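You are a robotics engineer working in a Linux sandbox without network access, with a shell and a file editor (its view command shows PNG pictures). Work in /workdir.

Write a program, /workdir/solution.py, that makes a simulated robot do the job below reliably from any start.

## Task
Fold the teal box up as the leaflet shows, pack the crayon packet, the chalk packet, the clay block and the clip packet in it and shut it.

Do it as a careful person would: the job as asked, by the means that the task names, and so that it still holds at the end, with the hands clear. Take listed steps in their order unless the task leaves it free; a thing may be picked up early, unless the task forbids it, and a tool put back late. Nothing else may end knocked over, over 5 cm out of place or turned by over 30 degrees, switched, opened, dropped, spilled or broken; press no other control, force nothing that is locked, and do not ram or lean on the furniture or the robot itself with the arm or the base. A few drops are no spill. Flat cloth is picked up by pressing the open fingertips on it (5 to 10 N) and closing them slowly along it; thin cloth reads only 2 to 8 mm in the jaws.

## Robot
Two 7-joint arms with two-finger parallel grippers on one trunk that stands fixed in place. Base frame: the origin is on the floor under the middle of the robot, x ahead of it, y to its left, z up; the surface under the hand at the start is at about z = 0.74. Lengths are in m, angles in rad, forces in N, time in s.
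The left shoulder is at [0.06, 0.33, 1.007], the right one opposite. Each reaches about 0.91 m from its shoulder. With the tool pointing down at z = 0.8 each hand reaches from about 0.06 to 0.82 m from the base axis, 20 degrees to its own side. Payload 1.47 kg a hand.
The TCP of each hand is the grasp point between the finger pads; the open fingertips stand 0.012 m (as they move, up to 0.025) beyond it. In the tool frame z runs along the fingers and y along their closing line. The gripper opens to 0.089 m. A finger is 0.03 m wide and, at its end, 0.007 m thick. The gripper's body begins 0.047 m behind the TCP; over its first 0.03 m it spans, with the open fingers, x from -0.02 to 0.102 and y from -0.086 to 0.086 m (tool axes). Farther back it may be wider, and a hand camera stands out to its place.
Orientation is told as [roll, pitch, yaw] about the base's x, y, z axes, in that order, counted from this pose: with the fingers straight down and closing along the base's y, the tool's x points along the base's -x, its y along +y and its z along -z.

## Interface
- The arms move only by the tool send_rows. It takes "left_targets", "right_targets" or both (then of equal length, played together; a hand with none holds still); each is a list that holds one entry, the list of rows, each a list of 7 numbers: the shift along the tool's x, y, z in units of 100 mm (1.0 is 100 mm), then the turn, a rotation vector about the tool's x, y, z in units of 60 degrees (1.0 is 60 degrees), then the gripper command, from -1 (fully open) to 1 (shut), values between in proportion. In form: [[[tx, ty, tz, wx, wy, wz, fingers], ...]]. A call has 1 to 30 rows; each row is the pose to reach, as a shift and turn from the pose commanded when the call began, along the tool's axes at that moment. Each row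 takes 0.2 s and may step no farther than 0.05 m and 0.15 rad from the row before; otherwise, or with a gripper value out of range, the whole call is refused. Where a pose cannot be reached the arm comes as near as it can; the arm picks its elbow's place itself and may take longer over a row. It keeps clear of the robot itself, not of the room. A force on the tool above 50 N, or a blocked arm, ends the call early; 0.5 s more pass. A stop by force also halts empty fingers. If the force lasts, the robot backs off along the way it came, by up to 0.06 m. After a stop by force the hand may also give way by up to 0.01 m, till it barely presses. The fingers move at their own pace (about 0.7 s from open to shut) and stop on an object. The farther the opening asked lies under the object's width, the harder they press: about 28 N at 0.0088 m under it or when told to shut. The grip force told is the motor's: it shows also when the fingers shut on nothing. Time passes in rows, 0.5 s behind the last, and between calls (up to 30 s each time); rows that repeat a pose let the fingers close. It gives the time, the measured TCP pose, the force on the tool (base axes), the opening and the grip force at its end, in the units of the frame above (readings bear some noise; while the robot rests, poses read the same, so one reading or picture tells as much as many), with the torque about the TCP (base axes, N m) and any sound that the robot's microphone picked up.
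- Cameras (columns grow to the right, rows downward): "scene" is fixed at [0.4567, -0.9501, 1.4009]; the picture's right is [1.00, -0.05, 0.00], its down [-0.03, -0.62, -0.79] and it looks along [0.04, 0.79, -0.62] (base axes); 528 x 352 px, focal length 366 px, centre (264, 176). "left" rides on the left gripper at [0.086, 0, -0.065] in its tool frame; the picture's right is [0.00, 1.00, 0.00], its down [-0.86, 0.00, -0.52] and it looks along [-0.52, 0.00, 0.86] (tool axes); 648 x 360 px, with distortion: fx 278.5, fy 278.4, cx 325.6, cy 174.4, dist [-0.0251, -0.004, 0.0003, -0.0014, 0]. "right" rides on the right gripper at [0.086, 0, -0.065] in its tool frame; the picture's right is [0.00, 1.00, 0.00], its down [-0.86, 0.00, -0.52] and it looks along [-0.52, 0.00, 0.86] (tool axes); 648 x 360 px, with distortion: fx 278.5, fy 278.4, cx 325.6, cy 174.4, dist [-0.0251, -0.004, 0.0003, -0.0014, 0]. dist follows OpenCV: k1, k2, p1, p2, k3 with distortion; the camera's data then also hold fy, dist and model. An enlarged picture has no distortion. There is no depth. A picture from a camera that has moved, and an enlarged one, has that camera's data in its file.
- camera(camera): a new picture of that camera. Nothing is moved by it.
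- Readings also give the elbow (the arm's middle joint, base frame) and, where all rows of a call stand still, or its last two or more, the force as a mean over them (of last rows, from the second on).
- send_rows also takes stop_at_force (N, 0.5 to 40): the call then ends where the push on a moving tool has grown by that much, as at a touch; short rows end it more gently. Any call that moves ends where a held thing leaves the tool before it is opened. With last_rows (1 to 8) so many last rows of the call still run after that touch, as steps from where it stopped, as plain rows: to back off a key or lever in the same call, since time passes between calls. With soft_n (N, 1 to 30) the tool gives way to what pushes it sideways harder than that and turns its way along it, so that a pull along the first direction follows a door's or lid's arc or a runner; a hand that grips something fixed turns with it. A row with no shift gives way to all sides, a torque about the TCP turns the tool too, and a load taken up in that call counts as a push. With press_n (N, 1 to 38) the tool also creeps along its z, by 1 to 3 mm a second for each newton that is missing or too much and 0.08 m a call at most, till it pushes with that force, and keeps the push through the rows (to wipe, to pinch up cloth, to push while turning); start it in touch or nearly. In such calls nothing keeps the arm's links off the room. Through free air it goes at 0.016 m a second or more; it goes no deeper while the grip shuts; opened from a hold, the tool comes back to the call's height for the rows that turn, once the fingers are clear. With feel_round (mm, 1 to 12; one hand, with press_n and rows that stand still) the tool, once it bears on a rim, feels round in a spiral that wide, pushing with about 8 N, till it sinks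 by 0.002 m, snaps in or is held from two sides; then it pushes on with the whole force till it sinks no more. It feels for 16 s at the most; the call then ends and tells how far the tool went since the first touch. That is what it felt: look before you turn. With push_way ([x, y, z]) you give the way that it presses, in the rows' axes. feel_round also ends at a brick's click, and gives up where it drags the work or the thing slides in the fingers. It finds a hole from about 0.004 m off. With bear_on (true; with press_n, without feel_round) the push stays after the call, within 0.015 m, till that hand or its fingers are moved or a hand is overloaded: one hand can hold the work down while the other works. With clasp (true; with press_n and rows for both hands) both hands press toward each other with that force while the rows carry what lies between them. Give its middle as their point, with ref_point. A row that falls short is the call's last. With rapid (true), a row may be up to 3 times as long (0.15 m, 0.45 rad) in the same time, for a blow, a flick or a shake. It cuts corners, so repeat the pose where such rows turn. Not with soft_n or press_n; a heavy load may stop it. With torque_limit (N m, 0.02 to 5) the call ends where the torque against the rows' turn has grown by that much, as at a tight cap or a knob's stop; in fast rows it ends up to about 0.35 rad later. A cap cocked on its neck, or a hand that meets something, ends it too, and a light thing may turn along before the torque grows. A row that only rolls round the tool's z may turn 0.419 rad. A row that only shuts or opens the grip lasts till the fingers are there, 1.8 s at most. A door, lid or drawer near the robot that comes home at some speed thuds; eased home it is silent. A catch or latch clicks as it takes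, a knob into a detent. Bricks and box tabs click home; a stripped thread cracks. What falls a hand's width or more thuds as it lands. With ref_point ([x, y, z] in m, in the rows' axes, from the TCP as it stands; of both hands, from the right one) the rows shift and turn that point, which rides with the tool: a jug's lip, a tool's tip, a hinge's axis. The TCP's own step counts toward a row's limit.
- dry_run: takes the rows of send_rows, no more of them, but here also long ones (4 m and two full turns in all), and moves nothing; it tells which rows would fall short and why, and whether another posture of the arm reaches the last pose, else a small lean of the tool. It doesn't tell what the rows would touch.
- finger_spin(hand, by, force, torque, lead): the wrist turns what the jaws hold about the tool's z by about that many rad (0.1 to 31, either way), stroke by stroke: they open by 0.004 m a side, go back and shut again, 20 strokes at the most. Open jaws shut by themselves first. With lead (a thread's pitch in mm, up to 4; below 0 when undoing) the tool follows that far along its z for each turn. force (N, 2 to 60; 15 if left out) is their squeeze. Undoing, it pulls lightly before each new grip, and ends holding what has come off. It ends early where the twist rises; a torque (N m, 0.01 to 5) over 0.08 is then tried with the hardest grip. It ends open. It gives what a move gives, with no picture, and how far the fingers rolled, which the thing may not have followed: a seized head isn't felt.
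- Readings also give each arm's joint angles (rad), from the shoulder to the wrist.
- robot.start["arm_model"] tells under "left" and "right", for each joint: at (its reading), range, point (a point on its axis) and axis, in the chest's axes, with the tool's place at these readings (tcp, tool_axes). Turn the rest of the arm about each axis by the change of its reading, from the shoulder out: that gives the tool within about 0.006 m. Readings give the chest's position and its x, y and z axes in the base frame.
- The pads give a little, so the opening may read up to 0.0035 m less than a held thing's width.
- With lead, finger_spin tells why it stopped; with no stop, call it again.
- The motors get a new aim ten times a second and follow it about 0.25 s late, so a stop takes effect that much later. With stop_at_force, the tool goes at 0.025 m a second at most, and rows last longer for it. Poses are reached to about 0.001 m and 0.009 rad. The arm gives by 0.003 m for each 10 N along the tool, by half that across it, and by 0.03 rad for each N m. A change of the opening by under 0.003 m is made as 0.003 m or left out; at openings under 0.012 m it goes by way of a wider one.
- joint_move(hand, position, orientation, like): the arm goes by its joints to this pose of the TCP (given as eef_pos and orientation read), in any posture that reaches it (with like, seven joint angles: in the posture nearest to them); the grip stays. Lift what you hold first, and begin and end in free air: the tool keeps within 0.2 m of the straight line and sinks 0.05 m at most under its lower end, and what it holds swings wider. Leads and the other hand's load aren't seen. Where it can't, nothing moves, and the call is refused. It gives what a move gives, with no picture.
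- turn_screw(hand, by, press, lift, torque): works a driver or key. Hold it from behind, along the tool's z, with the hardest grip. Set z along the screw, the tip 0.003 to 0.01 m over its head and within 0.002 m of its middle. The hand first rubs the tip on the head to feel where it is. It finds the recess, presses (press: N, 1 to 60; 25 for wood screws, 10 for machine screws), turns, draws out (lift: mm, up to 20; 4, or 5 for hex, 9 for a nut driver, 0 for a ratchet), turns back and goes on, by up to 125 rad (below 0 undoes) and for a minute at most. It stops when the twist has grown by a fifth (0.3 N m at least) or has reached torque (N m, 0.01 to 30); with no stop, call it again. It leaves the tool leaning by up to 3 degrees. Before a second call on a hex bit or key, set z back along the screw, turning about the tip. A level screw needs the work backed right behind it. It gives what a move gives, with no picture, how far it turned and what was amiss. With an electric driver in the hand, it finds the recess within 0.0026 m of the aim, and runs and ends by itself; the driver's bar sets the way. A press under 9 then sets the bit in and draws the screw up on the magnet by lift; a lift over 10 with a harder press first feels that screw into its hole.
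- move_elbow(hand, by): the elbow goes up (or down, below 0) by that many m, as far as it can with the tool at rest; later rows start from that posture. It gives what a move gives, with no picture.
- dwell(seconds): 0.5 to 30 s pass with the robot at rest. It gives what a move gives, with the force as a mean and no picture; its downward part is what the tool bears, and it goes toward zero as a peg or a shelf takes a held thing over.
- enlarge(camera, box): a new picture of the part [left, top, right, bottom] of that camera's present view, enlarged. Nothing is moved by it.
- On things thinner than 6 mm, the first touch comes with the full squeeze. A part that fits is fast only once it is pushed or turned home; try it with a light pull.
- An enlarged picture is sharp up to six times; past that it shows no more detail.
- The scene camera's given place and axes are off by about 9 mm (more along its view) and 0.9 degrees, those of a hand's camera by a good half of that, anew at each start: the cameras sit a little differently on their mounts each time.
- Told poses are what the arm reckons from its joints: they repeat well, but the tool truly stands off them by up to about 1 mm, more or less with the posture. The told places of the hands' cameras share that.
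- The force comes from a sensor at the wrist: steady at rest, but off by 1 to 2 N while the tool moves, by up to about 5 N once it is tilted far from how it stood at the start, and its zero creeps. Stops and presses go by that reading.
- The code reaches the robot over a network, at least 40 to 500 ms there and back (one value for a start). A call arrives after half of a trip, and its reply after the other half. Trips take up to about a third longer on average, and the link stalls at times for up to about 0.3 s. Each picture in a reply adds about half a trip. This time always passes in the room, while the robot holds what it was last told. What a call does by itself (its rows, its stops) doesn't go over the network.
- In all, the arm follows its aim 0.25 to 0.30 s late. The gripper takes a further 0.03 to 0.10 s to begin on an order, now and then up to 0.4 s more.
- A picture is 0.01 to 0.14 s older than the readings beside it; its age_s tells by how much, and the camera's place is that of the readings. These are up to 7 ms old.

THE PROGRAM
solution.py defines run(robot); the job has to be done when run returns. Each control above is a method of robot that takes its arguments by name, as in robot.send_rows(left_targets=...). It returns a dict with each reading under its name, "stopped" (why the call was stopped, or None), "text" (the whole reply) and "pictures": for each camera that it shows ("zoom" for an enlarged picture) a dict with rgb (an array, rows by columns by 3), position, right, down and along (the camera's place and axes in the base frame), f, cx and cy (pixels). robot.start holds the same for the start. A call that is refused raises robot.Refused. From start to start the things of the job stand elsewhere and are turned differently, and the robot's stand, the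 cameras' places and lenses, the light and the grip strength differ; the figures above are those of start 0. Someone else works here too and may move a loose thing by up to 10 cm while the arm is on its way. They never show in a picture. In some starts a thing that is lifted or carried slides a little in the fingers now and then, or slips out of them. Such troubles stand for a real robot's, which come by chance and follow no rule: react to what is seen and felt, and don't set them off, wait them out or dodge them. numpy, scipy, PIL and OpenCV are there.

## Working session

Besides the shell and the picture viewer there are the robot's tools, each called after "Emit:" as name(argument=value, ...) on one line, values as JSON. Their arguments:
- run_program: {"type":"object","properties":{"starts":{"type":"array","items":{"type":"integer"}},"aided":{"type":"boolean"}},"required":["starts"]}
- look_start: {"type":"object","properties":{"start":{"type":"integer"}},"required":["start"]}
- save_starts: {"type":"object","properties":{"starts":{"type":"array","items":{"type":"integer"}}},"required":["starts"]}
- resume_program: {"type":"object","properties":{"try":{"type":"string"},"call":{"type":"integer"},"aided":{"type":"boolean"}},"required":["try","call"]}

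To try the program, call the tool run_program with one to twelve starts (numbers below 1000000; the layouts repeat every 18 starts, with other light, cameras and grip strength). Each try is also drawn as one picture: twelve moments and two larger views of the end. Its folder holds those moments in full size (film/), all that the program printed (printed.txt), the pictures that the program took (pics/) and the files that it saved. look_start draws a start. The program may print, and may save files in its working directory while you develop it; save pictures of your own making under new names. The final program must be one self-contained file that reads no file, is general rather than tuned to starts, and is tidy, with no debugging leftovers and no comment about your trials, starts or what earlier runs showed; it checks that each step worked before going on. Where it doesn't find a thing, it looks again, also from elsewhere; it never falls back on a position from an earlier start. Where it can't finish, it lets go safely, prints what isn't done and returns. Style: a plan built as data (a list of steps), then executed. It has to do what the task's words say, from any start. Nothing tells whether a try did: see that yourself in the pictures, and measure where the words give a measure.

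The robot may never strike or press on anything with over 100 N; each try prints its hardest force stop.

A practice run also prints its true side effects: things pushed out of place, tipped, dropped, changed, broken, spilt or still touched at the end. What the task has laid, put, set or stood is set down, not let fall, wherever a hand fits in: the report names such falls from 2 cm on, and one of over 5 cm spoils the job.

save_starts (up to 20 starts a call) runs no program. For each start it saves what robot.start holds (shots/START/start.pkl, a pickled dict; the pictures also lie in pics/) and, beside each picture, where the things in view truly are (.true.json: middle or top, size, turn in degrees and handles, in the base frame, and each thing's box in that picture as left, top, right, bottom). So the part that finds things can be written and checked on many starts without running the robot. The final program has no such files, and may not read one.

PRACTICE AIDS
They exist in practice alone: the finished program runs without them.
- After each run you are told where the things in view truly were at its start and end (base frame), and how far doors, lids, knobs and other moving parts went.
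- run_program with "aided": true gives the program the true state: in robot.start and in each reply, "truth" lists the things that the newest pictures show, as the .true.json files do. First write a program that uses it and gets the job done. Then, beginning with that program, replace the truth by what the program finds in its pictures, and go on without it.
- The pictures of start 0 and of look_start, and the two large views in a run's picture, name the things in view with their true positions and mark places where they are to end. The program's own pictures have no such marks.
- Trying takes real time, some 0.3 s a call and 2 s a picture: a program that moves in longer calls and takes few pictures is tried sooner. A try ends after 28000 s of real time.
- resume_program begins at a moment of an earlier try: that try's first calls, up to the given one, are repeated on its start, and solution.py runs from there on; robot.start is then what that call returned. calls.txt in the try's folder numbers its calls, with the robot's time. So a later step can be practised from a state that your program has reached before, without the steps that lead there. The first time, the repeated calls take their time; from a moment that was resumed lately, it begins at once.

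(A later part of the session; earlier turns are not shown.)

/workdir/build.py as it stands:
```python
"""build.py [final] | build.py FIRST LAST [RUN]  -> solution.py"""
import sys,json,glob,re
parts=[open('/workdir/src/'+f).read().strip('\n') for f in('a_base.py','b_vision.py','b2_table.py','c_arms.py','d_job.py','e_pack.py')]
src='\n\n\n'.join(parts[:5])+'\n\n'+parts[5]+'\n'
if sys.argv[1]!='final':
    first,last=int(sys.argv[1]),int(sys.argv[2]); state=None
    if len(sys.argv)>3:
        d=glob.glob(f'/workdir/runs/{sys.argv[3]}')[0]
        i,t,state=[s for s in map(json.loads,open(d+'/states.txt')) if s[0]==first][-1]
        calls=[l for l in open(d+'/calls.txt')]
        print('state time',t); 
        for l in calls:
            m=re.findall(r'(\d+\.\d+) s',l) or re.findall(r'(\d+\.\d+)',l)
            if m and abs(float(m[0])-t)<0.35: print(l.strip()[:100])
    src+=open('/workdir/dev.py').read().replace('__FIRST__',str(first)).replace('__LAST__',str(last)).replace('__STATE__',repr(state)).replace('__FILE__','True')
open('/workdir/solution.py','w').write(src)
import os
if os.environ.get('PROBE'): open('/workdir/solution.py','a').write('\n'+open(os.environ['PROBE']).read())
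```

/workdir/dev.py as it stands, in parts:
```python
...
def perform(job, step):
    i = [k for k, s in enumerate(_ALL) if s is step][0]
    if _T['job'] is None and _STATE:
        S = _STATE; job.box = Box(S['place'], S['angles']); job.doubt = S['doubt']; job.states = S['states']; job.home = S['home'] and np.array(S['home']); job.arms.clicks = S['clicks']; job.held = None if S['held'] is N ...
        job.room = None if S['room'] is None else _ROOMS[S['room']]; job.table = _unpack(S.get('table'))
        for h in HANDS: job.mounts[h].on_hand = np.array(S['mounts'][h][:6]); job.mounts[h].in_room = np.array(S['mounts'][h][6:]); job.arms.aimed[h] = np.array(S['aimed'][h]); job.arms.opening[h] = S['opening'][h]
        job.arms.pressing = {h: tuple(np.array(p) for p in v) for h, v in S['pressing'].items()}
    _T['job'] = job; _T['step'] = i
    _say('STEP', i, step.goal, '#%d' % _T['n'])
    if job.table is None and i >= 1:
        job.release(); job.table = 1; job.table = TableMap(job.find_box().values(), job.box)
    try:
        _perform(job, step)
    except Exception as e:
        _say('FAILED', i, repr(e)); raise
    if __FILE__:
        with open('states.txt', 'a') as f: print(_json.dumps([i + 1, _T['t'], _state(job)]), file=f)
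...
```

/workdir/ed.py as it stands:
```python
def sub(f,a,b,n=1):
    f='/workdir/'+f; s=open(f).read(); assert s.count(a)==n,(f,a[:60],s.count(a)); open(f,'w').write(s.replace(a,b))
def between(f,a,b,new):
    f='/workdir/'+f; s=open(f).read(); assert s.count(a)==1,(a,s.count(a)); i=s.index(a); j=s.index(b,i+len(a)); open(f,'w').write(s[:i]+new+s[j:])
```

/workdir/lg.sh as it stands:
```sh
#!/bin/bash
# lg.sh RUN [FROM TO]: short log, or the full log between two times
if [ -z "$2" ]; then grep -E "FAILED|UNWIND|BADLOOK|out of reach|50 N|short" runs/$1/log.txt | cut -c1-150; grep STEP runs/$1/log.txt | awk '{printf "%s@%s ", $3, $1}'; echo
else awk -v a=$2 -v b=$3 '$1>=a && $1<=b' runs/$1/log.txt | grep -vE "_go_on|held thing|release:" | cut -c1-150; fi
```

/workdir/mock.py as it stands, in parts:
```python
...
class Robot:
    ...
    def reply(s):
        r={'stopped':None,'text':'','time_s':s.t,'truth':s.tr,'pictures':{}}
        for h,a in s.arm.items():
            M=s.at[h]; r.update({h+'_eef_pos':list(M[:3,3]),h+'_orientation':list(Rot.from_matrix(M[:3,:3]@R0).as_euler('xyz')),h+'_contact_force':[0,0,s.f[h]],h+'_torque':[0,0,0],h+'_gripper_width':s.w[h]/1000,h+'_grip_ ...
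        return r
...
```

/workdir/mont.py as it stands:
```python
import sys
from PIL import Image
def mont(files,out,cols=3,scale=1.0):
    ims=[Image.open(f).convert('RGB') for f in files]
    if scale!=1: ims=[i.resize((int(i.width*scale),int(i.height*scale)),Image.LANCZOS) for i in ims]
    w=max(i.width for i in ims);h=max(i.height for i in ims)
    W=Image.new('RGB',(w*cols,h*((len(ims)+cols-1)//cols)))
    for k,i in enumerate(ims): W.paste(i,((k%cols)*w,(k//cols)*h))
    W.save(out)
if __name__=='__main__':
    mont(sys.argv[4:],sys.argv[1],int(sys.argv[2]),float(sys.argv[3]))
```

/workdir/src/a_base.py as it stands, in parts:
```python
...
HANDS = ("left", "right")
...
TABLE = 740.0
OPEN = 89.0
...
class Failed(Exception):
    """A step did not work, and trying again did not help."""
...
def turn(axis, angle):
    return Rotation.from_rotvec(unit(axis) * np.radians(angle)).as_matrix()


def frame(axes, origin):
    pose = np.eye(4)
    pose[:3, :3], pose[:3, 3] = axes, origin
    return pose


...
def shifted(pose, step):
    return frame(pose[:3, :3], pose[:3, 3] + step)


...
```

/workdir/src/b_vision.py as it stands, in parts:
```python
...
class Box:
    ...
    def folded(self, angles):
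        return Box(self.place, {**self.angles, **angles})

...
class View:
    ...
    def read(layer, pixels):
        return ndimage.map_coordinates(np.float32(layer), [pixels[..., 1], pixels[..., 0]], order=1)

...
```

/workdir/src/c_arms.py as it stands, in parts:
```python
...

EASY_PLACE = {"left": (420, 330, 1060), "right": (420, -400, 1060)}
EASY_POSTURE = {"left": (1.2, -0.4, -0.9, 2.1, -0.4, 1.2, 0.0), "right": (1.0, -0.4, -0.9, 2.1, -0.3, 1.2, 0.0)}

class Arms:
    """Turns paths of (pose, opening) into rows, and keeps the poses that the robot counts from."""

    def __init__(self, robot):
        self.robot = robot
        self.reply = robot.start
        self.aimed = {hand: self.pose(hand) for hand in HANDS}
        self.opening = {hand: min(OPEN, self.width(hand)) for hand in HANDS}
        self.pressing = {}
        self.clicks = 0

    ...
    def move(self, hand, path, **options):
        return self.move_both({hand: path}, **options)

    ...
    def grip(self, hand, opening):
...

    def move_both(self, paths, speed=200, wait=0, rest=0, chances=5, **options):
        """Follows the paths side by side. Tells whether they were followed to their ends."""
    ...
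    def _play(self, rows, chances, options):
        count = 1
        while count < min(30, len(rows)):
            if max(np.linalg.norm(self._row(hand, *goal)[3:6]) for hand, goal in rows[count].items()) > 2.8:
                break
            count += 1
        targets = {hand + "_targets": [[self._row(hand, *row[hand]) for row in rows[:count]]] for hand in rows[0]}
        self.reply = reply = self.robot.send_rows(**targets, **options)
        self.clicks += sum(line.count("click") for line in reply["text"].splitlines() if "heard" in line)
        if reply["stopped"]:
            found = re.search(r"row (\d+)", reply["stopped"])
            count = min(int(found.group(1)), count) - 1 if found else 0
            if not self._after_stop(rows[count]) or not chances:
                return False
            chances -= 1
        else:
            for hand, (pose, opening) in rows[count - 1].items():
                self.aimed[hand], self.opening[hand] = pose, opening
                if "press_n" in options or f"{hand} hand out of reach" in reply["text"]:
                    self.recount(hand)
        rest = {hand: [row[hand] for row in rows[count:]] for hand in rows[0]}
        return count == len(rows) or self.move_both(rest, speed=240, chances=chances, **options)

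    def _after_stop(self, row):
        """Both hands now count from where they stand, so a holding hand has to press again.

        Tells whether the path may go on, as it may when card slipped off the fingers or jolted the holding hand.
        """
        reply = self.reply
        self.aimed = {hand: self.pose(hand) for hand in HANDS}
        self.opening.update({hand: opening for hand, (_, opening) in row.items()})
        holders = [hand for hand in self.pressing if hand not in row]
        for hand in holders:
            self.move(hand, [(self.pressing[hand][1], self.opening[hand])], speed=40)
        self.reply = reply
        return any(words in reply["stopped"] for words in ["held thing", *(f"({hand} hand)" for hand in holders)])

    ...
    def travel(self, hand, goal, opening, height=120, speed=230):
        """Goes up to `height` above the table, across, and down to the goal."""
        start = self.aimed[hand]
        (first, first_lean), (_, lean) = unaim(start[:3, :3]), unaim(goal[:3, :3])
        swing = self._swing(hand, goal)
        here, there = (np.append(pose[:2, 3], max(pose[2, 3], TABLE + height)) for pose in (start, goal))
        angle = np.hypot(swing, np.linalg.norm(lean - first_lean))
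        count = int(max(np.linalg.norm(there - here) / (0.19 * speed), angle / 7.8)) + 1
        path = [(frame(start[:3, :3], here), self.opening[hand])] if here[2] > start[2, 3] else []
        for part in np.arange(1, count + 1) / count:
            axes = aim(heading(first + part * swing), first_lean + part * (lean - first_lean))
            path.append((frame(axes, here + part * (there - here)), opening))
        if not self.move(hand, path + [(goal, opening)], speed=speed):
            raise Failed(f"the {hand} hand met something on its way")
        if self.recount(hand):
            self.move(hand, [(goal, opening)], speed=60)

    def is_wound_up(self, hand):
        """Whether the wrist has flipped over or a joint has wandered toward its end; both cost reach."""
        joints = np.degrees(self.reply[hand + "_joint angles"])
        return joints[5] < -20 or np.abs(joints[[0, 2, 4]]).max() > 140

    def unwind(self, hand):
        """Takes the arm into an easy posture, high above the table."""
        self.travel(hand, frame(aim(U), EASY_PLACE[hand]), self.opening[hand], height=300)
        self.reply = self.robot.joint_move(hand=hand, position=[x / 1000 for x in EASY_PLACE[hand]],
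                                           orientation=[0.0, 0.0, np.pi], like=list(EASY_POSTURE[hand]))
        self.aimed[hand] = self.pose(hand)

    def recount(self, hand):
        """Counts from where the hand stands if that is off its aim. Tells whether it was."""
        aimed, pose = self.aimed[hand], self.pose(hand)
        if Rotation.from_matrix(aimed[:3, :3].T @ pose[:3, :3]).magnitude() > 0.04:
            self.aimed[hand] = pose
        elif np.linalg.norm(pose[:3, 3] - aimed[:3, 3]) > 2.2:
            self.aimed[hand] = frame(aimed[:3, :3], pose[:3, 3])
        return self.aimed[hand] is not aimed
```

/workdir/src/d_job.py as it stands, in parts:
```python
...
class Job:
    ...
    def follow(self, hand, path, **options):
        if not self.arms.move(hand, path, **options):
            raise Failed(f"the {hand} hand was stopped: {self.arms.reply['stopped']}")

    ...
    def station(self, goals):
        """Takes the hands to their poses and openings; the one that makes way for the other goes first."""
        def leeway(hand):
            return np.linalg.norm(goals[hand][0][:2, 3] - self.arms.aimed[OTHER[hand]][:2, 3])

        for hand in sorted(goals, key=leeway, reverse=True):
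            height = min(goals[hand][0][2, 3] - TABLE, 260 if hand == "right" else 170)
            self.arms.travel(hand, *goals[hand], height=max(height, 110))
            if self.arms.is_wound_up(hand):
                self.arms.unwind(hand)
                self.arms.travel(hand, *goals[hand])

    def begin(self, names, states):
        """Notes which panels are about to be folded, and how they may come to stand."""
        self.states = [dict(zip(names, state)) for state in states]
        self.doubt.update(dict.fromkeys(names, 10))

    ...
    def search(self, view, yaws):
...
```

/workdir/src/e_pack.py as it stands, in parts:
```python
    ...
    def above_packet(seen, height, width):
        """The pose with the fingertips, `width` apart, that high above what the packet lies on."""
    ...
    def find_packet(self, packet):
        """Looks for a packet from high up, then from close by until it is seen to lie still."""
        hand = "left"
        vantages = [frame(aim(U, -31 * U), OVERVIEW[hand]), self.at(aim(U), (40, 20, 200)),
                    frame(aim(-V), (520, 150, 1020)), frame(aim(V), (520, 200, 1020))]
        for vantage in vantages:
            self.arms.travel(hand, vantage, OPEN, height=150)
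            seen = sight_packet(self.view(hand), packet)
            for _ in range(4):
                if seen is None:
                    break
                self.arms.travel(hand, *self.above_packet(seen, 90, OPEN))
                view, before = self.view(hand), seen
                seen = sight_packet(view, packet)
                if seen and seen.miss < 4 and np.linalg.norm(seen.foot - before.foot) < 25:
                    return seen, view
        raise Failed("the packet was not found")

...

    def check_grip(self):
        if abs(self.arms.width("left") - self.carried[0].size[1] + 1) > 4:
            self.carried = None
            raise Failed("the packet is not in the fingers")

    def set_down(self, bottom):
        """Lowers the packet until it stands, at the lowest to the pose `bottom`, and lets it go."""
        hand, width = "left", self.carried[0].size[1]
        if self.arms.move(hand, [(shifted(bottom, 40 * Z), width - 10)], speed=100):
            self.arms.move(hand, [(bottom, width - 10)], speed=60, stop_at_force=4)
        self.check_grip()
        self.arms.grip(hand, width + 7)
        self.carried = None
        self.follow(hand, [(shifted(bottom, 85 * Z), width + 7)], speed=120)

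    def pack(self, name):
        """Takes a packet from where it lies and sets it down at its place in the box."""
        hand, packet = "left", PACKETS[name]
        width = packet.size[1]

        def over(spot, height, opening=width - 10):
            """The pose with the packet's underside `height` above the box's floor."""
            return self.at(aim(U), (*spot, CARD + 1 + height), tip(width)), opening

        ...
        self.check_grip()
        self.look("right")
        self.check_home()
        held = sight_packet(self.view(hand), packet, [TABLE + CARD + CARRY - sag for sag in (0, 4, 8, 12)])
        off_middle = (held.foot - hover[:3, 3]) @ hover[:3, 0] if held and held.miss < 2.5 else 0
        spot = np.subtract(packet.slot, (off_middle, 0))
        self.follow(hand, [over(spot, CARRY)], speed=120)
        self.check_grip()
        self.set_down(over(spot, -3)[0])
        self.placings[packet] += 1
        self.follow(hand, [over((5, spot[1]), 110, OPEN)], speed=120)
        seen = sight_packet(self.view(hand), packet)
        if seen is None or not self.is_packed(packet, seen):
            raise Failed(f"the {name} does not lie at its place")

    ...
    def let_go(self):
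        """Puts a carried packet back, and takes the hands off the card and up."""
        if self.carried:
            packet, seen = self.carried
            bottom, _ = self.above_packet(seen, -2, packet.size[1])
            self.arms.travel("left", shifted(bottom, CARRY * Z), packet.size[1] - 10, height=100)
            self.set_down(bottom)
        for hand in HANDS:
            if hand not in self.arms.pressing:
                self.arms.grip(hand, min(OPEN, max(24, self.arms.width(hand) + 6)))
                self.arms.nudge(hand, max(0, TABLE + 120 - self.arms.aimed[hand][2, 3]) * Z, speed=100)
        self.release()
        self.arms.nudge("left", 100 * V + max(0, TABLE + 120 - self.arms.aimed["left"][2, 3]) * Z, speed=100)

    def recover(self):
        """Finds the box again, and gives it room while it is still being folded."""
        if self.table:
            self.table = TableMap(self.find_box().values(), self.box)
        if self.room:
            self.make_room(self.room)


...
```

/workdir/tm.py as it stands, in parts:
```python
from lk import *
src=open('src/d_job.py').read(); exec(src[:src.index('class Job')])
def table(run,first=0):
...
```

```bash
cd /workdir && grep -c "out of reach" runs/0{49,51}_start*/log.txt | tr '\n' ' '; echo; for r in 049_start1 051_start28 051_start26; do grep -B2 -A2 "out of reach" runs/$r/log.txt | cut -c1-130 | head -24; echo; done
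python3 - <<'E'
exec(open('ed.py').read())
f='src/c_arms.py'
between(f,'        if reply["stopped"]:\n            found','    def _after_stop','''        short = re.search(r"(left|right) hand out of reach.*?row (\\d+)", reply["text"])
        if reply["stopped"]:
            found = re.search(r"row (\\d+)", reply["stopped"])
            count = min(int(found.group(1)), count) - 1 if found else 0
            if not self._after_stop(rows[count]):
                return False
        else:
            count = min(int(short.group(2)), count) if short else count
            for hand, (pose, opening) in rows[count - 1].items():
                self.aimed[hand], self.opening[hand] = pose, opening
                if "press_n" in options or short and short.group(1) == hand:
                    self.recount(hand)
        if count == len(rows):
            return True
        chances -= bool(reply["stopped"] or short)
        rest = {hand: [row[hand] for row in rows[count:]] for hand in rows[0]}
        return chances >= 0 and self.move_both(rest, speed=240, chances=chances, **options)

''')
between(f,'    def unwind(self','    def recount','''    def unwind(self, hand):
        """Takes the arm into an easy posture, high above the table."""
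        start, opening = self.aimed[hand], self.opening[hand]
        roll = np.degrees(self.reply[hand + "_joint angles"][6]) / (4 if hand == "left" else -4)
        axes = start[:3, :3] @ turn(Z, roll)
        above = np.append(start[:2, 3], max(start[2, 3], TABLE + 200))
        self.move(hand, [(frame(axes, above), opening), (frame(axes, EASY_PLACE[hand]), opening)])
        self.reply = self.robot.joint_move(hand=hand, position=[x / 1000 for x in EASY_PLACE[hand]],
                                           orientation=[0.0, 0.0, np.pi], like=list(EASY_POSTURE[hand]))
        self.aimed[hand] = self.pose(hand)

''')
sub(f,'raise Failed(f"the {hand} hand met something on its way")','raise Failed(f"the {hand} hand did not get through")')
sub(f,'''        if not self.move(hand, path + [(goal, opening)], speed=speed):
            raise Failed(f"the {hand} hand did not get through")
        if self.recount(hand):
''','''        arrived = self.move(hand, path + [(goal, opening)], speed=speed)
        if not arrived and self.is_wound_up(hand):
            self.unwind(hand)
            return self.travel(hand, goal, opening, height, speed)
        if not arrived:
            raise Failed(f"the {hand} hand did not get through")
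        if self.recount(hand):
''') if 0 else None
f='src/e_pack.py'
sub(f,'''        """Finds the box again, and gives it room while it is still being folded."""
''','''        """Finds the box again, and gives it room while it is still being folded."""
        for hand in filter(self.arms.is_wound_up, HANDS):
            self.arms.unwind(hand)
''')
sub('dev.py',"; job.arms.aimed[h] = np.array(S['aimed'][h]); job.arms.opening[h] = S['opening'][h]","\n        for h in HANDS:\n            if np.linalg.norm(np.array(S['aimed'][h])[:3, 3] - job.arms.aimed[h][:3, 3]) < (35 if h in S['pressing'] else 4): job.arms.aimed[h] = np.array(S['aimed'][h]); job.arms.opening[h] = S['opening'][h]")
E
sed -n '/    def _play/,/    def _after_stop/p' src/c_arms.py; tail -12 runs/051_start32/calls.txt | tr '\n' ';'
```

```text
runs/049_start1/log.txt:4 runs/049_start11/log.txt:0 runs/049_start13/log.txt:9 runs/049_start16/log.txt:1 runs/049_start3/log.txt:1 runs/049_start8/log.txt:3 runs/051_start18/log.txt:64 runs/051_start20/log.txt:0 runs/051_start23/log.txt:0 runs/051_start26/log.txt:0 runs/051_start28/log.txt:1 runs/051_start29/log.txt:0 runs/051_start31/log.txt:0 runs/051_start32/log.txt:0 
 719    prise:907 r -105.5 -214.4 29.8 w45.5 F -11 -0 2   rw38
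 720    prise:911 r -126.7 -214.7 21.6 w43.7 F -0 1 0 off7  rw14
 722     >> right hand out of reach, approached as far as the arm can: row 3 (row 3: the arm would meet the robot's body; short by
 722    crease:950 r -128.8 -238.1 14.8 w33.7 F -0 1 1   
 723     >> right hand out of reach, approached as far as the arm can: row 2 (row 2: the arm would meet the robot's body; short by
 723    crease:956 r -125.8 -250.1 11.1 w29.6 F -1 1 1   
 733    crease:958 r -89.0 -262.0 77.4 w30.3 F -1 1 1   
--
1164  BADLOOK #97 434.3 -128.5 179.9 | 0.3 -3.5 172.9 | e29.96 n1 m0 bw50/88 l45/94
1171  LOOK #99 433.5 -123.2 187.6 | -0.5 1.8 -179.4 | e0.82 n149 m0 ls91/90 bw91/88
1175     >> right hand out of reach, approached as far as the arm can: row 12 (row 12: the arm would meet the other arm; short by 
1175 STEP 20 shut the lid #551
1176     >> left hand out of reach, approached as far as the arm can: row 1 (row 1: the arm would meet the other arm; short by 0.0
1176 FAILED 20 Refused('row 1 steps farther than a row can; nothing moved')
1178    let_go:1247 l -39.1 -260.4 371.6 w84.7 F 2 -24 6   

 859  SIGHT #72 clip  534.5 -78.1 743.0 y-0 m1.4 | -3.5 -1.1 0.0 -0.1
 859 STEP 20 shut the lid #379
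 861     >> left hand out of reach, approached as far as the arm can: row 1 (row 1: joint 1 at its end (1 is at the shoulder); sho
 861  BADLOOK #73 491.0 -106.7 0.1 | 0.0 0.3 0.1 | e1.51 n76 m0 rs91/89 bw35/36
 861  BADLOOK #73 483.8 -107.7 5.6 | -7.2 -0.7 5.6 | e1.82 n56 m1426 rs94/89 bw46/36 l-6/-0


    def _play(self, rows, chances, options):
        count = 1
        while count < min(30, len(rows)):
            if max(np.linalg.norm(self._row(hand, *goal)[3:6]) for hand, goal in rows[count].items()) > 2.8:
                break
            count += 1
        targets = {hand + "_targets": [[self._row(hand, *row[hand]) for row in rows[:count]]] for hand in rows[0]}
        self.reply = reply = self.robot.send_rows(**targets, **options)
        self.clicks += sum(line.count("click") for line in reply["text"].splitlines() if "heard" in line)
        short = re.search(r"(left|right) hand out of reach.*?row (\d+)", reply["text"])
        if reply["stopped"]:
            found = re.search(r"row (\d+)", reply["stopped"])
            count = min(int(found.group(1)), count) - 1 if found else 0
            if not self._after_stop(rows[count]):
                return False
        else:
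            count = min(int(short.group(2)), count) if short else count
            for hand, (pose, opening) in rows[count - 1].items():
                self.aimed[hand], self.opening[hand] = pose, opening
                if "press_n" in options or short and short.group(1) == hand:
                    self.recount(hand)
        if count == len(rows):
            return True
        chances -= bool(reply["stopped"] or short)
        rest = {hand: [row[hand] for row in rows[count:]] for hand in rows[0]}
        return chances >= 0 and self.move_both(rest, speed=240, chances=chances, **options)

    def _after_stop(self, row):
371 749.7 s send_rows;372 751.5 s send_rows;373 755.3 s send_rows;374 755.4 s camera;375 755.6 s camera;376 757.5 s send_rows;377 758.3 s send_rows;378 759.9 s send_rows;379 760.9 s send_rows;380 762.3 s send_rows;381 763.1 s send_rows;382 764.8 s send_rows;
```

```bash
cd /workdir && python3 - <<'E'
exec(open('ed.py').read())
sub('src/c_arms.py','''                self.aimed[hand], self.opening[hand] = pose, opening
                if "press_n" in options or short and short.group(1) == hand:
                    self.recount(hand)
''','''                self.aimed[hand] = self.pose(hand) if short and short.group(1) == hand else pose
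                self.opening[hand] = opening
                if "press_n" in options:
                    self.recount(hand)
''')
E
python3 build.py 16 17 051_start32
```

```text
state time 646.7
310 646.7 s send_rows
311 646.8 s camera
```

Emit:
resume_program(try="051_start32", call=382, aided=true)

```text
start 32: the program ran to its end; ended at 789 s after 19 calls; force stops 0; side effects: none; picture: runs/055_start32/film.png
truly, at the start (base frame, m): teal box middle [0.499, -0.067, 0.741], turned 160.0 degrees; crayon packet middle [0.492, 0.221, 0.757], turned -8.0 degrees; teal box inside top [0.499, -0.069, 0.743], turned 160.0 degrees; chalk packet middle [0.581, 0.208, 0.759], turned -8.0 degrees; clay block middle [0.511, 0.35, 0.758], turned -8.0 degrees; clip packet middle [0.6, 0.337, 0.758], turned -8.0 degrees; teal box right side middle [0.379, -0.023, 0.741], turned to 0.0 degrees (shut 90.0, open 0.0); teal box back wall middle [0.461, -0.174, 0.741], turned to -0.0 degrees (shut 90.0, open 0.0); teal box front wall middle [0.538, 0.039, 0.741], turned to -0.0 degrees (shut 90.0, open 0.0); teal box right back ear middle [0.34, -0.129, 0.741], turned to 0.0 degrees (shut 90.0, open 0.0); teal box right front ear middle [0.418, 0.082, 0.741], turned to -0.0 degrees (shut 90.0, open 0.0); teal box wall top middle [0.548, 0.067, 0.741], turned to -0.0 degrees (shut 90.0, open 0.0); teal box left side middle [0.62, -0.111, 0.741], turned to 0.0 degrees (shut 90.0, open 0.0); teal box inner wall middle [0.558, 0.095, 0.741], turned to -0.0 degrees (shut 90.0, open 0.0); order board middle [0.546, 0.279, 0.744], turned -8.0 degrees; teal box left back ear middle [0.581, -0.217, 0.741], turned to 0.0 degrees (shut 90.0, open 0.0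)
truly, at the end (base frame, m): teal box middle [0.491, -0.102, 0.741], turned -179.0 degrees; crayon packet middle [0.454, -0.073, 0.751], turned 91.0 degrees; teal box inside top [0.491, -0.104, 0.743], turned -179.0 degrees; chalk packet middle [0.579, 0.209, 0.759], turned -8.0 degrees; clay block middle [0.511, 0.35, 0.758], turned -8.0 degrees; clip packet middle [0.6, 0.337, 0.758], turned -8.0 degrees; teal box wall top middle [0.49, -0.018, 0.795], turned to 87.4 degrees (shut 90.0, open 0.0); teal box lid flap middle [0.493, -0.364, 0.886], turned to 61.0 degrees (shut 90.0, open 0.0); teal box inner wall middle [0.49, -0.022, 0.769], turned to 91.8 degrees (shut 90.0, open 0.0); teal box front wall middle [0.49, -0.015, 0.768], turned to 89.5 degrees (shut 90.0, open 0.0); teal box left front ear middle [0.562, -0.018, 0.768], turned to 89.6 degrees (shut 90.0, open 0.0); teal box right front ear middle [0.418, -0.019, 0.768], turned to 89.6 degrees (shut 90.0, open 0.0); teal box left side middle [0.592, -0.101, 0.768], turned to 89.8 degrees (shut 90.0, open 0.0); teal box right side middle [0.389, -0.103, 0.768], turned to 90.2 degrees (shut 90.0, open 0.0); teal box left back ear middle [0.564, -0.186, 0.768], turned to 87.5 degrees (shut 90.0, open 0.0); teal box right back ear middle [0.42, -0.187, 0.768], turned to 87.4 degrees (shut 90.0, open 0.0)
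truly, parts that move: teal box right side turns from 90 (shut) to 0 (open) degrees: 0 at the start, 0 to 152 on the way, 90.2 at the end; teal box back wall turns from 90 (shut) to 0 (open) degrees: -0 at the start, -0.7 to 90.5 on the way, 33.7 at the end; teal box front wall turns from 90 (shut) to 0 (open) degrees: -0 at the start, -0.3 to 90.5 on the way, 89.5 at the end; teal box right back ear turns from 90 (shut) to 0 (open) degrees: 0 at the start, -48.7 to 150.7 on the way, 87.4 at the end; teal box right front ear turns from 90 (shut) to 0 (open) degrees: -0 at the start, -48.8 to 147.9 on the way, 89.6 at the end; teal box wall top turns from 90 (shut) to 0 (open) degrees: -0 at the start, -0.3 to 97.5 on the way, 87.4 at the end; teal box left side turns from 90 (shut) to 0 (open) degrees: 0 at the start, 0 to 146.9 on the way, 89.8 at the end; teal box inner wall turns from 90 (shut) to 0 (open) degrees: -0 at the start, -3.8 to 109.1 on the way, 91.8 at the end
The box is folded, packed and shut.
```

```bash
cd /workdir && ./lg.sh 055_start32 0 9999 | head -50
```

```text
 765 STEP 16 pack the crayon packet #0
 767  SIGHT #1 crayo 457.2 -86.1 743.0 y-5 m2.3 | 3.2 -4.1 0.0 0.1
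 770  SIGHT #2 crayo 451.0 -82.6 743.0 y175 m0.9 | -3.0 -0.6 0.0 -0.1
 770  SIGHT #2 chalk None | 
 770  SIGHT #2 clay  None | 
 770  SIGHT #2 clip  None | 
 772    feel_down:1258 l -37.6 23.7 40.4 w63.6 F 0 -1 1   f61 rw91 lw93 bw36 rbe88 lbe88 rs90 ls90 wt87 iw92 fw90 rfe90 lfe90
 775     >> stopped in row 4 (left hand): the force on the tool changed by as much as was asked; the commanded pose now lies on the row's line, as far
 775    feel_down:1259 l -37.7 23.7 3.6 w63.6 F 1 -1 0  STOP 
 776    pick:1275 l -37.9 23.7 6.8 w63.6 F 1 -0 0   
 777    pick:1277 l -37.9 23.8 4.7 w52.1 F 1 -0 1   
 779  LOOK #3 490.9 -104.4 360.7 | -0.1 0.6 -0.3 | e0.65 n218 m0 bw36/35 l-0/1
 779  SIGHT #4 crayo 489.5 33.3 813.0 y1 m0.6 | -0.5 -0.7 1.0 -0.1
 781    pack:1323 l -38.5 30.9 74.8 w52.1 F 1 -1 0   
 782    set_down:1288 l -39.4 30.9 41.4 w52.1 F 0 -1 0   
 785     >> stopped in row 4 (left hand): the force on the tool changed by as much as was asked; the commanded pose now lies on the row's line, as far
 785    set_down:1289 l -39.2 31.0 5.6 w52.1 F 1 -1 0  STOP 
 786    set_down:1291 l -39.4 31.0 8.1 w59.3 F 1 -0 1   
 788    set_down:1293 l -39.4 30.7 87.8 w58.7 F 1 -0 0   
 789    pack:1327 l 5.0 31.5 124.9 w88.7 F 1 -0 1   
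 789  SIGHT #5 crayo 451.6 -73.1 743.0 y1 m0.7 | -2.4 -0.1 0.0 -0.3
```

```bash
cd /workdir && python3 - <<'E'
exec(open('ed.py').read())
f='src/e_pack.py'
between(f,'    def check_grip(self','    def pack(self','''    def check_grip(self):
        packet, _ = self.carried
        if abs(self.arms.width("left") - packet.size[1] + 1) > 4:
            self.carried, self.placings[packet] = None, 0
            raise Failed("the packet is not in the fingers")

    def set_down(self, bottom, leeway):
        """Lowers the packet until it stands, at most `leeway` above the pose `bottom`, and lets it go."""
        hand, width = "left", self.carried[0].size[1]
        self.arms.move(hand, [(bottom, width - 10)], speed=60, stop_at_force=4)
        self.check_grip()
        if self.arms.pose(hand)[2, 3] > bottom[2, 3] + leeway:
            raise Failed("the packet met something on its way down")
        self.arms.grip(hand, width + 7)
        self.carried = None
        self.follow(hand, [(shifted(bottom, 85 * Z), width + 7)], speed=120)

''')
sub(f,'self.set_down(over(spot, -3)[0])','self.set_down(over(spot, -3)[0], leeway=35)')
sub(f,'self.set_down(bottom)','self.set_down(bottom, leeway=np.inf)')
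E
python3 build.py 16 21 051_start32
```

```text
state time 646.7
310 646.7 s send_rows
311 646.8 s camera
```

Emit:
resume_program(try="051_start32", call=310, aided=true)

```text
start 32: the program ran to its end; ended at 1074 s after 266 calls; force stops 0; side effects: none; picture: runs/056_start32/film.png
truly, at the start (base frame, m): teal box middle [0.499, -0.067, 0.741], turned 160.0 degrees; crayon packet middle [0.492, 0.221, 0.757], turned -8.0 degrees; teal box inside top [0.499, -0.069, 0.743], turned 160.0 degrees; chalk packet middle [0.581, 0.208, 0.759], turned -8.0 degrees; clay block middle [0.511, 0.35, 0.758], turned -8.0 degrees; clip packet middle [0.6, 0.337, 0.758], turned -8.0 degrees; teal box right side middle [0.379, -0.023, 0.741], turned to 0.0 degrees (shut 90.0, open 0.0); teal box back wall middle [0.461, -0.174, 0.741], turned to -0.0 degrees (shut 90.0, open 0.0); teal box front wall middle [0.538, 0.039, 0.741], turned to -0.0 degrees (shut 90.0, open 0.0); teal box right back ear middle [0.34, -0.129, 0.741], turned to 0.0 degrees (shut 90.0, open 0.0); teal box right front ear middle [0.418, 0.082, 0.741], turned to -0.0 degrees (shut 90.0, open 0.0); teal box wall top middle [0.548, 0.067, 0.741], turned to -0.0 degrees (shut 90.0, open 0.0); teal box left side middle [0.62, -0.111, 0.741], turned to 0.0 degrees (shut 90.0, open 0.0); teal box inner wall middle [0.558, 0.095, 0.741], turned to -0.0 degrees (shut 90.0, open 0.0); order board middle [0.546, 0.279, 0.744], turned -8.0 degrees; teal box left back ear middle [0.581, -0.217, 0.741], turned to 0.0 degrees (shut 90.0, open 0.0)
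truly, at the end (base frame, m): teal box middle [0.491, -0.104, 0.741], turned -179.0 degrees; crayon packet middle [0.455, -0.073, 0.751], turned 90.0 degrees; teal box inside top [0.491, -0.106, 0.743], turned -179.0 degrees; chalk packet middle [0.454, -0.142, 0.753], turned 91.0 degrees; clay block middle [0.505, 0.336, 0.758], turned -1.0 degrees; clip packet middle [0.6, 0.337, 0.758], turned -8.0 degrees; teal box lid flap middle [0.495, -0.361, 0.893], turned to 61.0 degrees (shut 90.0, open 0.0); teal box lid middle [0.494, -0.299, 0.822], turned to 1.5 degrees (shut 90.0, open 0.0); order board middle [0.546, 0.279, 0.744], turned -8.0 degrees; teal box right lid wing middle [0.397, -0.291, 0.84], turned to 90.9 degrees (shut 90.0, open 0.0); teal box left lid wing middle [0.59, -0.288, 0.84], turned to 92.8 degrees (shut 90.0, open 0.0); teal box back wall middle [0.493, -0.212, 0.757], turned to 35.6 degrees (shut 90.0, open 0.0); teal box right back ear middle [0.42, -0.19, 0.768], turned to 87.5 degrees (shut 90.0, open 0.0); teal box left back ear middle [0.565, -0.187, 0.768], turned to 87.6 degrees (shut 90.0, open 0.0); teal box right side middle [0.39, -0.106, 0.768], turned to 90.2 degrees (shut 90.0, open 0.0); teal box left side middle [0.593, -0.103, 0.768], turned to 89.8 degrees (shut 90.0, open 0.0)
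truly, parts that move: teal box right side turns from 90 (shut) to 0 (open) degrees: 0 at the start, 0 to 152 on the way, 90.2 at the end; teal box back wall turns from 90 (shut) to 0 (open) degrees: -0 at the start, -0.7 to 90.5 on the way, 35.6 at the end; teal box front wall turns from 90 (shut) to 0 (open) degrees: -0 at the start, -0.3 to 90.5 on the way, 89.5 at the end; teal box right back ear turns from 90 (shut) to 0 (open) degrees: 0 at the start, -48.7 to 150.7 on the way, 87.5 at the end; teal box right front ear turns from 90 (shut) to 0 (open) degrees: -0 at the start, -48.8 to 147.9 on the way, 89.6 at the end; teal box wall top turns from 90 (shut) to 0 (open) degrees: -0 at the start, -0.3 to 97.5 on the way, 87.4 at the end; teal box left side turns from 90 (shut) to 0 (open) degrees: 0 at the start, 0 to 146.9 on the way, 89.8 at the end; teal box inner wall turns from 90 (shut) to 0 (open) degrees: -0 at the start, -3.8 to 109.1 on the way, 91.8 at the end
Could not pack the crayon packet: a finger landed on something
Could not pack the clay block: the packet is not in the fingers
Could not pack the clay block: the left hand was stopped: None
Could not pack the clay block: the left hand was stopped: None
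Could not pack the clay block: the left hand was stopped: None
Could not pack the clay block: the left hand was stopped: None
Could not pack the clay block: the left hand was stopped: None
Not done: pack the clay block, pack the clip packet, shut the lid
```

```bash
cd /workdir && ./lg.sh 056_start32 0 9999 | grep -v -E "stopped in row|None|let_go" | head -48; ./lg.sh 056_start32
```

```text
 647 STEP 16 pack the crayon packet #0
 649  SIGHT #1 crayo 492.3 221.1 749.0 y82 m0.4 | 0.3 0.1 0.0 -0.3
 653  SIGHT #2 crayo 491.6 221.3 749.0 y82 m0.8 | -0.4 0.3 0.0 -0.4
 653  SIGHT #2 chalk 581.2 207.8 749.0 y82 m0.5 | 0.2 -0.2 0.0 -0.4
 653  SIGHT #2 clay  510.6 349.8 749.0 y82 m1.0 | -0.4 -0.2 0.0 -0.3
 653  SIGHT #2 clip  601.3 337.1 749.0 y82 m0.8 | 1.3 0.1 0.0 -0.0
 655    feel_down:1258 l 6.4 327.3 46.9 w63.6 F 1 -1 0   f61 rw91 lw93 bw36 rbe88 lbe88 rs90 ls90 wt87 fw90 iw92 lfe90 rfe90
 657    feel_down:1259 l 6.9 327.5 25.1 w63.6 F -0 -1 2  STOP 
 657 FAILED 16 Failed('a finger landed on something')
 672  LOOK #4 490.7 -103.9 360.7 | -0.3 1.1 -0.3 | e0.69 n212 m0 
 680  LOOK #5 490.8 -103.9 360.7 | -0.2 1.1 -0.3 | e0.65 n220 m0 l-0/2
 680 STEP 16 pack the crayon packet #20
 682  SIGHT #6 crayo 522.5 216.7 749.0 y82 m0.4 | -0.5 0.7 0.0 -0.4
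 686  SIGHT #7 crayo 522.3 216.8 749.0 y82 m0.9 | -0.7 0.8 0.0 -0.5
 686  SIGHT #7 chalk 581.1 207.9 749.0 y81 m0.8 | 0.1 -0.1 0.0 -0.8
 686  SIGHT #7 clay  510.0 349.7 749.0 y81 m0.5 | -1.0 -0.3 0.0 -0.8
 686  SIGHT #7 clip  600.4 337.4 749.0 y82 m0.5 | 0.4 0.4 0.0 -0.5
 689    feel_down:1258 l 35.7 321.4 47.5 w29.6 F 1 -1 1   
 690    feel_down:1259 l 35.8 320.8 25.2 w29.6 F 0 -0 2  STOP 
 691    slide_packet:1266 l 36.4 320.7 25.0 w29.6 F -0 -0 4   
 693    slide_packet:1267 l 26.8 322.4 25.0 w29.6 F 2 -1 4   
 694    slide_packet:1268 l 24.7 323.0 92.4 w29.6 F 1 -1 0   
 698  SIGHT #8 crayo 513.2 218.1 749.0 y81 m0.4 | -0.8 0.1 0.0 -0.5
 702  SIGHT #9 crayo 513.2 218.1 749.0 y82 m0.8 | -0.8 0.1 0.0 -0.4
 702  SIGHT #9 chalk 581.3 207.6 749.0 y81 m0.5 | 0.3 -0.4 0.0 -0.6
 702  SIGHT #9 clay  510.4 349.5 749.0 y81 m0.7 | -0.6 -0.5 0.0 -0.7
 702  SIGHT #9 clip  600.5 337.3 749.0 y81 m0.9 | 0.5 0.3 0.0 -1.0
 704    feel_down:1258 l 26.2 321.3 46.4 w63.6 F 1 -1 0   
 706    feel_down:1259 l 26.4 322.1 8.8 w63.6 F 1 -1 2  STOP 
 707    pick:1275 l 26.4 322.0 12.2 w63.6 F 1 -1 0   
 709    pick:1277 l 26.4 322.0 9.9 w52.1 F 1 -1 1   
 713  LOOK #10 490.9 -103.9 360.7 | -0.1 1.1 -0.3 | e0.65 n220 m0 
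 713  SIGHT #11 crayo 487.3 35.0 813.0 y1 m0.8 | -1.7 -1.0 0.0 0.6
 715    pack:1325 l -35.5 31.0 74.4 w52.1 F 0 -1 0   
 718    set_down:1289 l -35.3 30.8 9.1 w52.1 F 0 -1 1  STOP 
 720    set_down:1293 l -35.3 30.9 10.2 w58.7 F 0 -1 1   
 722    set_down:1295 l -35.6 31.1 87.3 w58.7 F 1 -1 0   
 723    pack:1329 l 4.3 31.1 123.9 w88.3 F 1 -1 0   
 723  SIGHT #12 crayo 453.5 -72.8 743.0 y1 m0.7 | -1.5 0.2 0.0 0.6
 723 STEP 17 pack the chalk packet #48
 726  SIGHT #13 chalk 581.7 208.2 749.0 y81 m0.5 | 0.7 0.2 0.0 -0.7
 730  SIGHT #14 chalk 580.6 208.4 749.0 y82 m0.7 | -0.4 0.4 0.0 -0.3
 730  SIGHT #14 clay  509.9 349.4 749.0 y82 m0.5 | -1.1 -0.6 0.0 -0.3
 730  SIGHT #14 clip  599.7 338.6 749.0 y82 m0.7 | -0.3 1.6 0.0 -0.5
 732    feel_down:1258 l 91.7 311.8 51.1 w55.7 F 1 -1 1   
 734    feel_down:1259 l 92.9 311.9 9.0 w55.7 F 1 -1 1  STOP 
 735    pick:1275 l 92.2 311.9 12.2 w55.7 F 1 -1 1   
 737    pick:1277 l 92.2 311.9 10.5 w44.1 F 1 -1 1   
 657 FAILED 16 Failed('a finger landed on something')
 770 FAILED 18 Failed('the packet is not in the fingers')
 809     >> left hand out of reach, approached as far as the arm can: row 6 (row 6: joint 1 at its end (1 is at the shoulder); short by 0.01 m and 0.0
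 810     >> left hand out of reach, approached as far as the arm can: row 1 (row 1: joint 1 at its end (1 is at the shoulder); short by 0.033 m and 0.
 810     >> left hand out of reach, approached as far as the arm can: row 1 (row 1: joint 1 at its end (1 is at the shoulder); short by 0.028 m and 0.
 811     >> left hand out of reach, approached as far as the arm can: row 1 (row 1: joint 1 at its end (1 is at the shoulder); short by 0.028 m and 0.
 812     >> left hand out of reach, approached as far as the arm can: row 1 (row 1: joint 1 at its end (1 is at the shoulder); short by 0.028 m and 0.
 813     >> left hand out of reach, approached as far as the arm can: row 1 (row 1: joint 1 at its end (1 is at the shoulder); short by 0.028 m and 0.
 813 FAILED 18 Failed('the left hand was stopped: None')
 844  UNWIND left 142 -64 -89 100 -54 69 60
 870     >> left hand out of reach, approached as far as the arm can: row 6 (row 6: joint 1 at its end (1 is at the shoulder); short by 0.007 m and 0.
 871     >> left hand out of reach, approached as far as the arm can: row 1 (row 1: joint 1 at its end (1 is at the shoulder); short by 0.031 m and 0.
 872     >> left hand out of reach, approached as far as the arm can: row 1 (row 1: joint 1 at its end (1 is at the shoulder); short by 0.027 m and 0.
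 873     >> left hand out of reach, approached as far as the arm can: row 1 (row 1: joint 1 at its end (1 is at the shoulder); short by 0.027 m and 0.
 874     >> left hand out of reach, approached as far as the arm can: row 1 (row 1: joint 1 at its end (1 is at the shoulder); short by 0.027 m and 0.
 875     >> left hand out of reach, approached as far as the arm can: row 1 (row 1: joint 1 at its end (1 is at the shoulder); short by 0.027 m and 0.
 875 FAILED 18 Failed('the left hand was stopped: None')
 905  UNWIND left 143 -63 -90 100 -53 69 60
 931     >> left hand out of reach, approached as far as the arm can: row 6 (row 6: joint 1 at its end (1 is at the shoulder); short by 0.008 m and 0.
 932     >> left hand out of reach, approached as far as the arm can: row 1 (row 1: joint 1 at its end (1 is at the shoulder); short by 0.031 m and 0.
 933     >> left hand out of reach, approached as far as the arm can: row 1 (row 1: joint 1 at its end (1 is at the shoulder); short by 0.027 m and 0.
 934     >> left hand out of reach, approached as far as the arm can: row 1 (row 1: joint 1 at its end (1 is at the shoulder); short by 0.027 m and 0.
 934     >> left hand out of reach, approached as far as the arm can: row 1 (row 1: joint 1 at its end (1 is at the shoulder); short by 0.027 m and 0.
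 935     >> left hand out of reach, approached as far as the arm can: row 1 (row 1: joint 1 at its end (1 is at the shoulder); short by 0.027 m and 0.
 935 FAILED 18 Failed('the left hand was stopped: None')
 966  UNWIND left 143 -64 -89 100 -55 69 60
 992     >> left hand out of reach, approached as far as the arm can: row 6 (row 6: joint 1 at its end (1 is at the shoulder); short by 0.007 m and 0.
 993     >> left hand out of reach, approached as far as the arm can: row 1 (row 1: joint 1 at its end (1 is at the shoulder); short by 0.03 m and 0.0
 994     >> left hand out of reach, approached as far as the arm can: row 1 (row 1: joint 1 at its end (1 is at the shoulder); short by 0.027 m and 0.
 994     >> left hand out of reach, approached as far as the arm can: row 1 (row 1: joint 1 at its end (1 is at the shoulder); short by 0.027 m and 0.
 995     >> left hand out of reach, approached as far as the arm can: row 1 (row 1: joint 1 at its end (1 is at the shoulder); short by 0.027 m and 0.
 996     >> left hand out of reach, approached as far as the arm can: row 1 (row 1: joint 1 at its end (1 is at the shoulder); short by 0.027 m and 0.
 996 FAILED 18 Failed('the left hand was stopped: None')
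1027  UNWIND left 143 -63 -90 100 -53 68 60
1053     >> left hand out of reach, approached as far as the arm can: row 6 (row 6: joint 1 at its end (1 is at the shoulder); short by 0.009 m and 0.
1054     >> left hand out of reach, approached as far as the arm can: row 1 (row 1: joint 1 at its end (1 is at the shoulder); short by 0.03 m and 0.0
1054     >> left hand out of reach, approached as far as the arm can: row 1 (row 1: joint 1 at its end (1 is at the shoulder); short by 0.027 m and 0.
1055     >> left hand out of reach, approached as far as the arm can: row 1 (row 1: joint 1 at its end (1 is at the shoulder); short by 0.027 m and 0.
1056     >> left hand out of reach, approached as far as the arm can: row 1 (row 1: joint 1 at its end (1 is at the shoulder); short by 0.027 m and 0.
1057     >> left hand out of reach, approached as far as the arm can: row 1 (row 1: joint 1 at its end (1 is at the shoulder); short by 0.027 m and 0.
1057 FAILED 18 Failed('the left hand was stopped: None')
16@647 16@680 17@723 18@751 18@789 18@852 18@912 18@973 18@1034 
```

```bash
cd /workdir && ./lg.sh 056_start32 751 813 | grep -v -E "None|let_go|out of reach|chalk|clip " | cut -c1-120| head -40; awk '$1>=745 && $1<=875 && $4=="l"' runs/056_start32/joints.txt | cut -c1-120 | head -50
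```

```text
 751    pack:1329 l 5.2 -36.9 124.9 w88.7 F 0 -1 0   
 751 STEP 18 pack the clay block #66
 755  SIGHT #18 clay  510.7 350.2 749.0 y82 m0.4 | -0.3 0.2 0.0 -0.4
 758  SIGHT #19 clay  510.0 349.7 749.0 y82 m0.7 | -1.0 -0.3 0.0 -0.4
 761    feel_down:1258 l 24.7 453.1 47.4 w52.1 F 1 -1 0   
 763     >> stopped in row 5 (left hand): the force on the tool changed by as much as was asked; the commanded pose now 
 763    feel_down:1259 l 24.5 453.2 9.1 w52.1 F 1 -0 1  STOP 
 764    pick:1275 l 24.3 453.3 12.3 w52.1 F 0 -0 1   
 766    pick:1277 l 24.3 453.3 10.7 w40.1 F 0 -0 1   
 770    _play:641 l -0.5 140.4 72.8 w30.0 F 0 -0 1   
 770 FAILED 18 Failed('the packet is not in the fingers')
 783  LOOK #21 490.6 -103.0 360.7 | -0.4 1.0 -0.3 | e0.69 n213 m0 l2/2
 789  LOOK #22 491.4 -102.7 360.7 | 0.4 1.3 -0.3 | e0.66 n220 m0 l-0/2
 789 STEP 18 pack the clay block #89
 792  SIGHT #23 clay  507.2 337.4 749.0 y89 m0.4 | 0.2 0.4 0.0 -0.1
 795  SIGHT #24 clay  506.7 337.4 749.0 y89 m0.8 | -0.3 0.4 0.0 -0.0
 798    feel_down:1258 l 20.8 439.9 48.8 w52.1 F 1 -0 1   
 800     >> stopped in row 5 (left hand): the force on the tool changed by as much as was asked; the commanded pose now 
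 800    feel_down:1259 l 20.8 439.6 9.3 w52.1 F 0 0 1  STOP 
 801    pick:1275 l 20.8 439.5 12.5 w52.1 F 0 -1 1   
 803    pick:1277 l 20.6 439.5 11.0 w40.1 F 0 -1 1   
 806  LOOK #25 491.3 -102.6 360.7 | 0.3 1.4 -0.3 | e0.66 n220 m0 
 806  SIGHT #26 clay  485.9 36.3 809.0 y0 m0.6 | -3.1 -0.7 -2.0 -0.5
 813    _play:641 l 34.1 16.2 72.3 w40.1 F 0 -0 -0  STOP 
 813    _play:641 l 34.1 16.2 72.3 w40.1 F 0 -0 -0  STOP 
 813    _play:641 l 34.1 16.2 72.3 w40.1 F 0 -0 -0  STOP 
 813    _play:641 l 34.1 16.2 72.3 w40.1 F 0 -0 -0  STOP 
 813    _play:641 l 34.1 16.2 72.3 w40.1 F 0 -0 -0  STOP 
 813    pack:1325 l 34.1 16.2 72.3 w40.1 F 0 -0 -0  STOP 
 755 18 find_packet:1233 l 36 -33 -16 137 -26 48 33 | tcp 480 232 1089 | elb -25 410 1281 | cam -0 
 758 18 find_packet:1238 l 59 14 -63 130 17 45 -114 | tcp 511 352 850 | elb 147 276 1286 | cam -98 
 760 18 feel_down:1257 l 57 15 -61 131 19 43 -115 | tcp 510 350 838 | elb 153 270 1283 | cam -98 
 770 18 pack:1318 l 91 38 -64 113 41 57 7 | tcp 489 37 838 | elb 103 132 1225 | cam 1 
 779 18 overview:786 l 140 47 -137 135 38 53 -14 | tcp 479 230 1090 | elb -60 180 1235 | cam 0 
 789 18 station:808 l 74 30 -60 101 49 65 -2 | tcp 563 32 940 | elb 150 182 1249 | cam 1 
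 792 18 find_packet:1233 l 141 46 -138 136 36 52 -13 | tcp 479 230 1090 | elb -61 188 1239 | cam -0 
 795 18 find_packet:1238 l 138 -7 -138 131 -7 43 -87 | tcp 507 337 851 | elb 139 355 1293 | cam -91 
 796 18 feel_down:1257 l 138 -9 -138 132 -8 42 -86 | tcp 507 337 839 | elb 145 361 1290 | cam -91 
 806 18 pack:1318 l 162 -33 -122 114 -35 53 59 | tcp 490 37 837 | elb 246 343 1239 | cam 1 
 813 18 move_both:594 l 175 -78 -92 81 -78 90 77 | tcp 525 -86 836 | elb 350 301 1067 | cam 1 REACH
 813 18 move_both:594 l 175 -78 -92 81 -78 90 77 | tcp 525 -86 836 | elb 350 301 1067 | cam 1 REACH
 813 18 move_both:594 l 175 -78 -92 81 -78 90 77 | tcp 525 -86 836 | elb 350 301 1067 | cam 1 REACH
 813 18 move_both:594 l 175 -78 -92 81 -78 90 77 | tcp 525 -86 836 | elb 350 301 1067 | cam 1 REACH
 813 18 move_both:594 l 175 -78 -92 81 -78 90 77 | tcp 525 -86 836 | elb 350 301 1067 | cam 1 REACH
 813 18 perform:1436 l 175 -78 -92 81 -78 90 77 | tcp 525 -86 836 | elb 350 301 1067 | cam 1 REACH
 816 18 let_go:1386 l 103 -87 -79 125 -81 97 -41 | tcp 504 337 840 | elb 176 603 1031 | cam -91 
 817 18 let_go:1386 l 104 -87 -79 125 -81 97 -41 | tcp 508 338 841 | elb 179 602 1032 | cam -91 
 834 18 overview:786 l 94 -59 -47 131 -66 81 60 | tcp 481 230 1090 | elb 113 561 1187 | cam -0 
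 844 18 station:808 l 142 -64 -89 100 -54 69 60 | tcp 564 32 939 | elb 300 448 1138 | cam 0 
 852 18 station:811 l 62 23 -43 101 40 60 2 | tcp 564 32 941 | elb 162 215 1262 | cam 1 
 854 18 find_packet:1233 l 56 -37 -30 135 -39 54 43 | tcp 479 230 1091 | elb 3 463 1267 | cam 0 
 857 18 find_packet:1238 l 101 -35 -96 129 -44 56 -60 | tcp 506 337 851 | elb 143 492 1242 | cam -91 
 859 18 feel_down:1257 l 102 -36 -99 129 -45 55 -59 | tcp 506 337 839 | elb 148 493 1240 | cam -91 
 868 18 pack:1318 l 162 -32 -123 114 -34 53 58 | tcp 490 38 840 | elb 245 342 1240 | cam 1 
 875 18 move_both:594 l 175 -78 -91 81 -78 91 77 | tcp 524 -88 839 | elb 350 300 1067 | cam 1 REACH
 875 18 move_both:594 l 175 -78 -91 81 -78 91 77 | tcp 524 -88 839 | elb 350 300 1067 | cam 1 REACH
 875 18 move_both:594 l 175 -78 -91 81 -78 91 77 | tcp 524 -88 839 | elb 350 300 1067 | cam 1 REACH
 875 18 move_both:594 l 175 -78 -91 81 -78 91 77 | tcp 524 -88 839 | elb 350 300 1067 | cam 1 REACH
 875 18 move_both:594 l 175 -78 -91 81 -78 91 77 | tcp 524 -88 839 | elb 350 300 1067 | cam 1 REACH
 875 18 perform:1436 l 175 -78 -91 81 -78 91 77 | tcp 524 -88 839 | elb 350 300 1067 | cam 1 REACH
```

```bash
cd /workdir && python3 - <<'E'
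exec(open('ed.py').read())
f='src/c_arms.py'
between(f,'EASY_PLACE = ','\n\nclass Arms','''EASY_PLACE = {"left": (580, 220, 1080), "right": (540, -380, 1080)}
EASY_POSTURE = (0.5, 0.25, -0.45, 1.8, 0.2, 1.1, 0.0)
''')
sub(f,'like=list(EASY_POSTURE[hand])','like=list(EASY_POSTURE)')
sub(f,'''        return joints[5] < -20 or np.abs(joints[[0, 2, 4]]).max() > 140
''','''        leaning_back = joints[1] < -15 and joints[0] > 80
        return joints[5] < -20 or leaning_back or np.abs(joints[[0, 2, 4]]).max() > 115
''')
sub(f,'''    def unwind(self''','''    def settle(self, hand, goal, opening, height=120):
        """Travels to the goal, and comes there anew if the arm is wound up."""
        self.travel(hand, goal, opening, height)
        if self.is_wound_up(hand):
            self.unwind(hand)
            self.travel(hand, goal, opening, height)

    def unwind(self''')
f='src/d_job.py'
between(f,'            self.arms.travel(hand, *goals[hand], height=max(height, 110))','    def begin','''            self.arms.settle(hand, *goals[hand], height=max(height, 110))

''')
sub(f,'''raise Failed(f"the {hand} hand was stopped: {self.arms.reply['stopped']}")''','''raise Failed(f"the {hand} hand was stopped: {self.arms.reply['stopped'] or 'out of reach'}")''')
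sub('src/e_pack.py','self.arms.travel(hand, *self.above_packet(seen, 90, OPEN))','self.arms.settle(hand, *self.above_packet(seen, 90, OPEN))')
E
python3 build.py 16 21 051_start32; python3 mont.py v/m.png 2 1.2 shots/0/pics/000_scene.png shots/8/pics/000_scene.png
```

```text
state time 646.7
310 646.7 s send_rows
311 646.8 s camera
```

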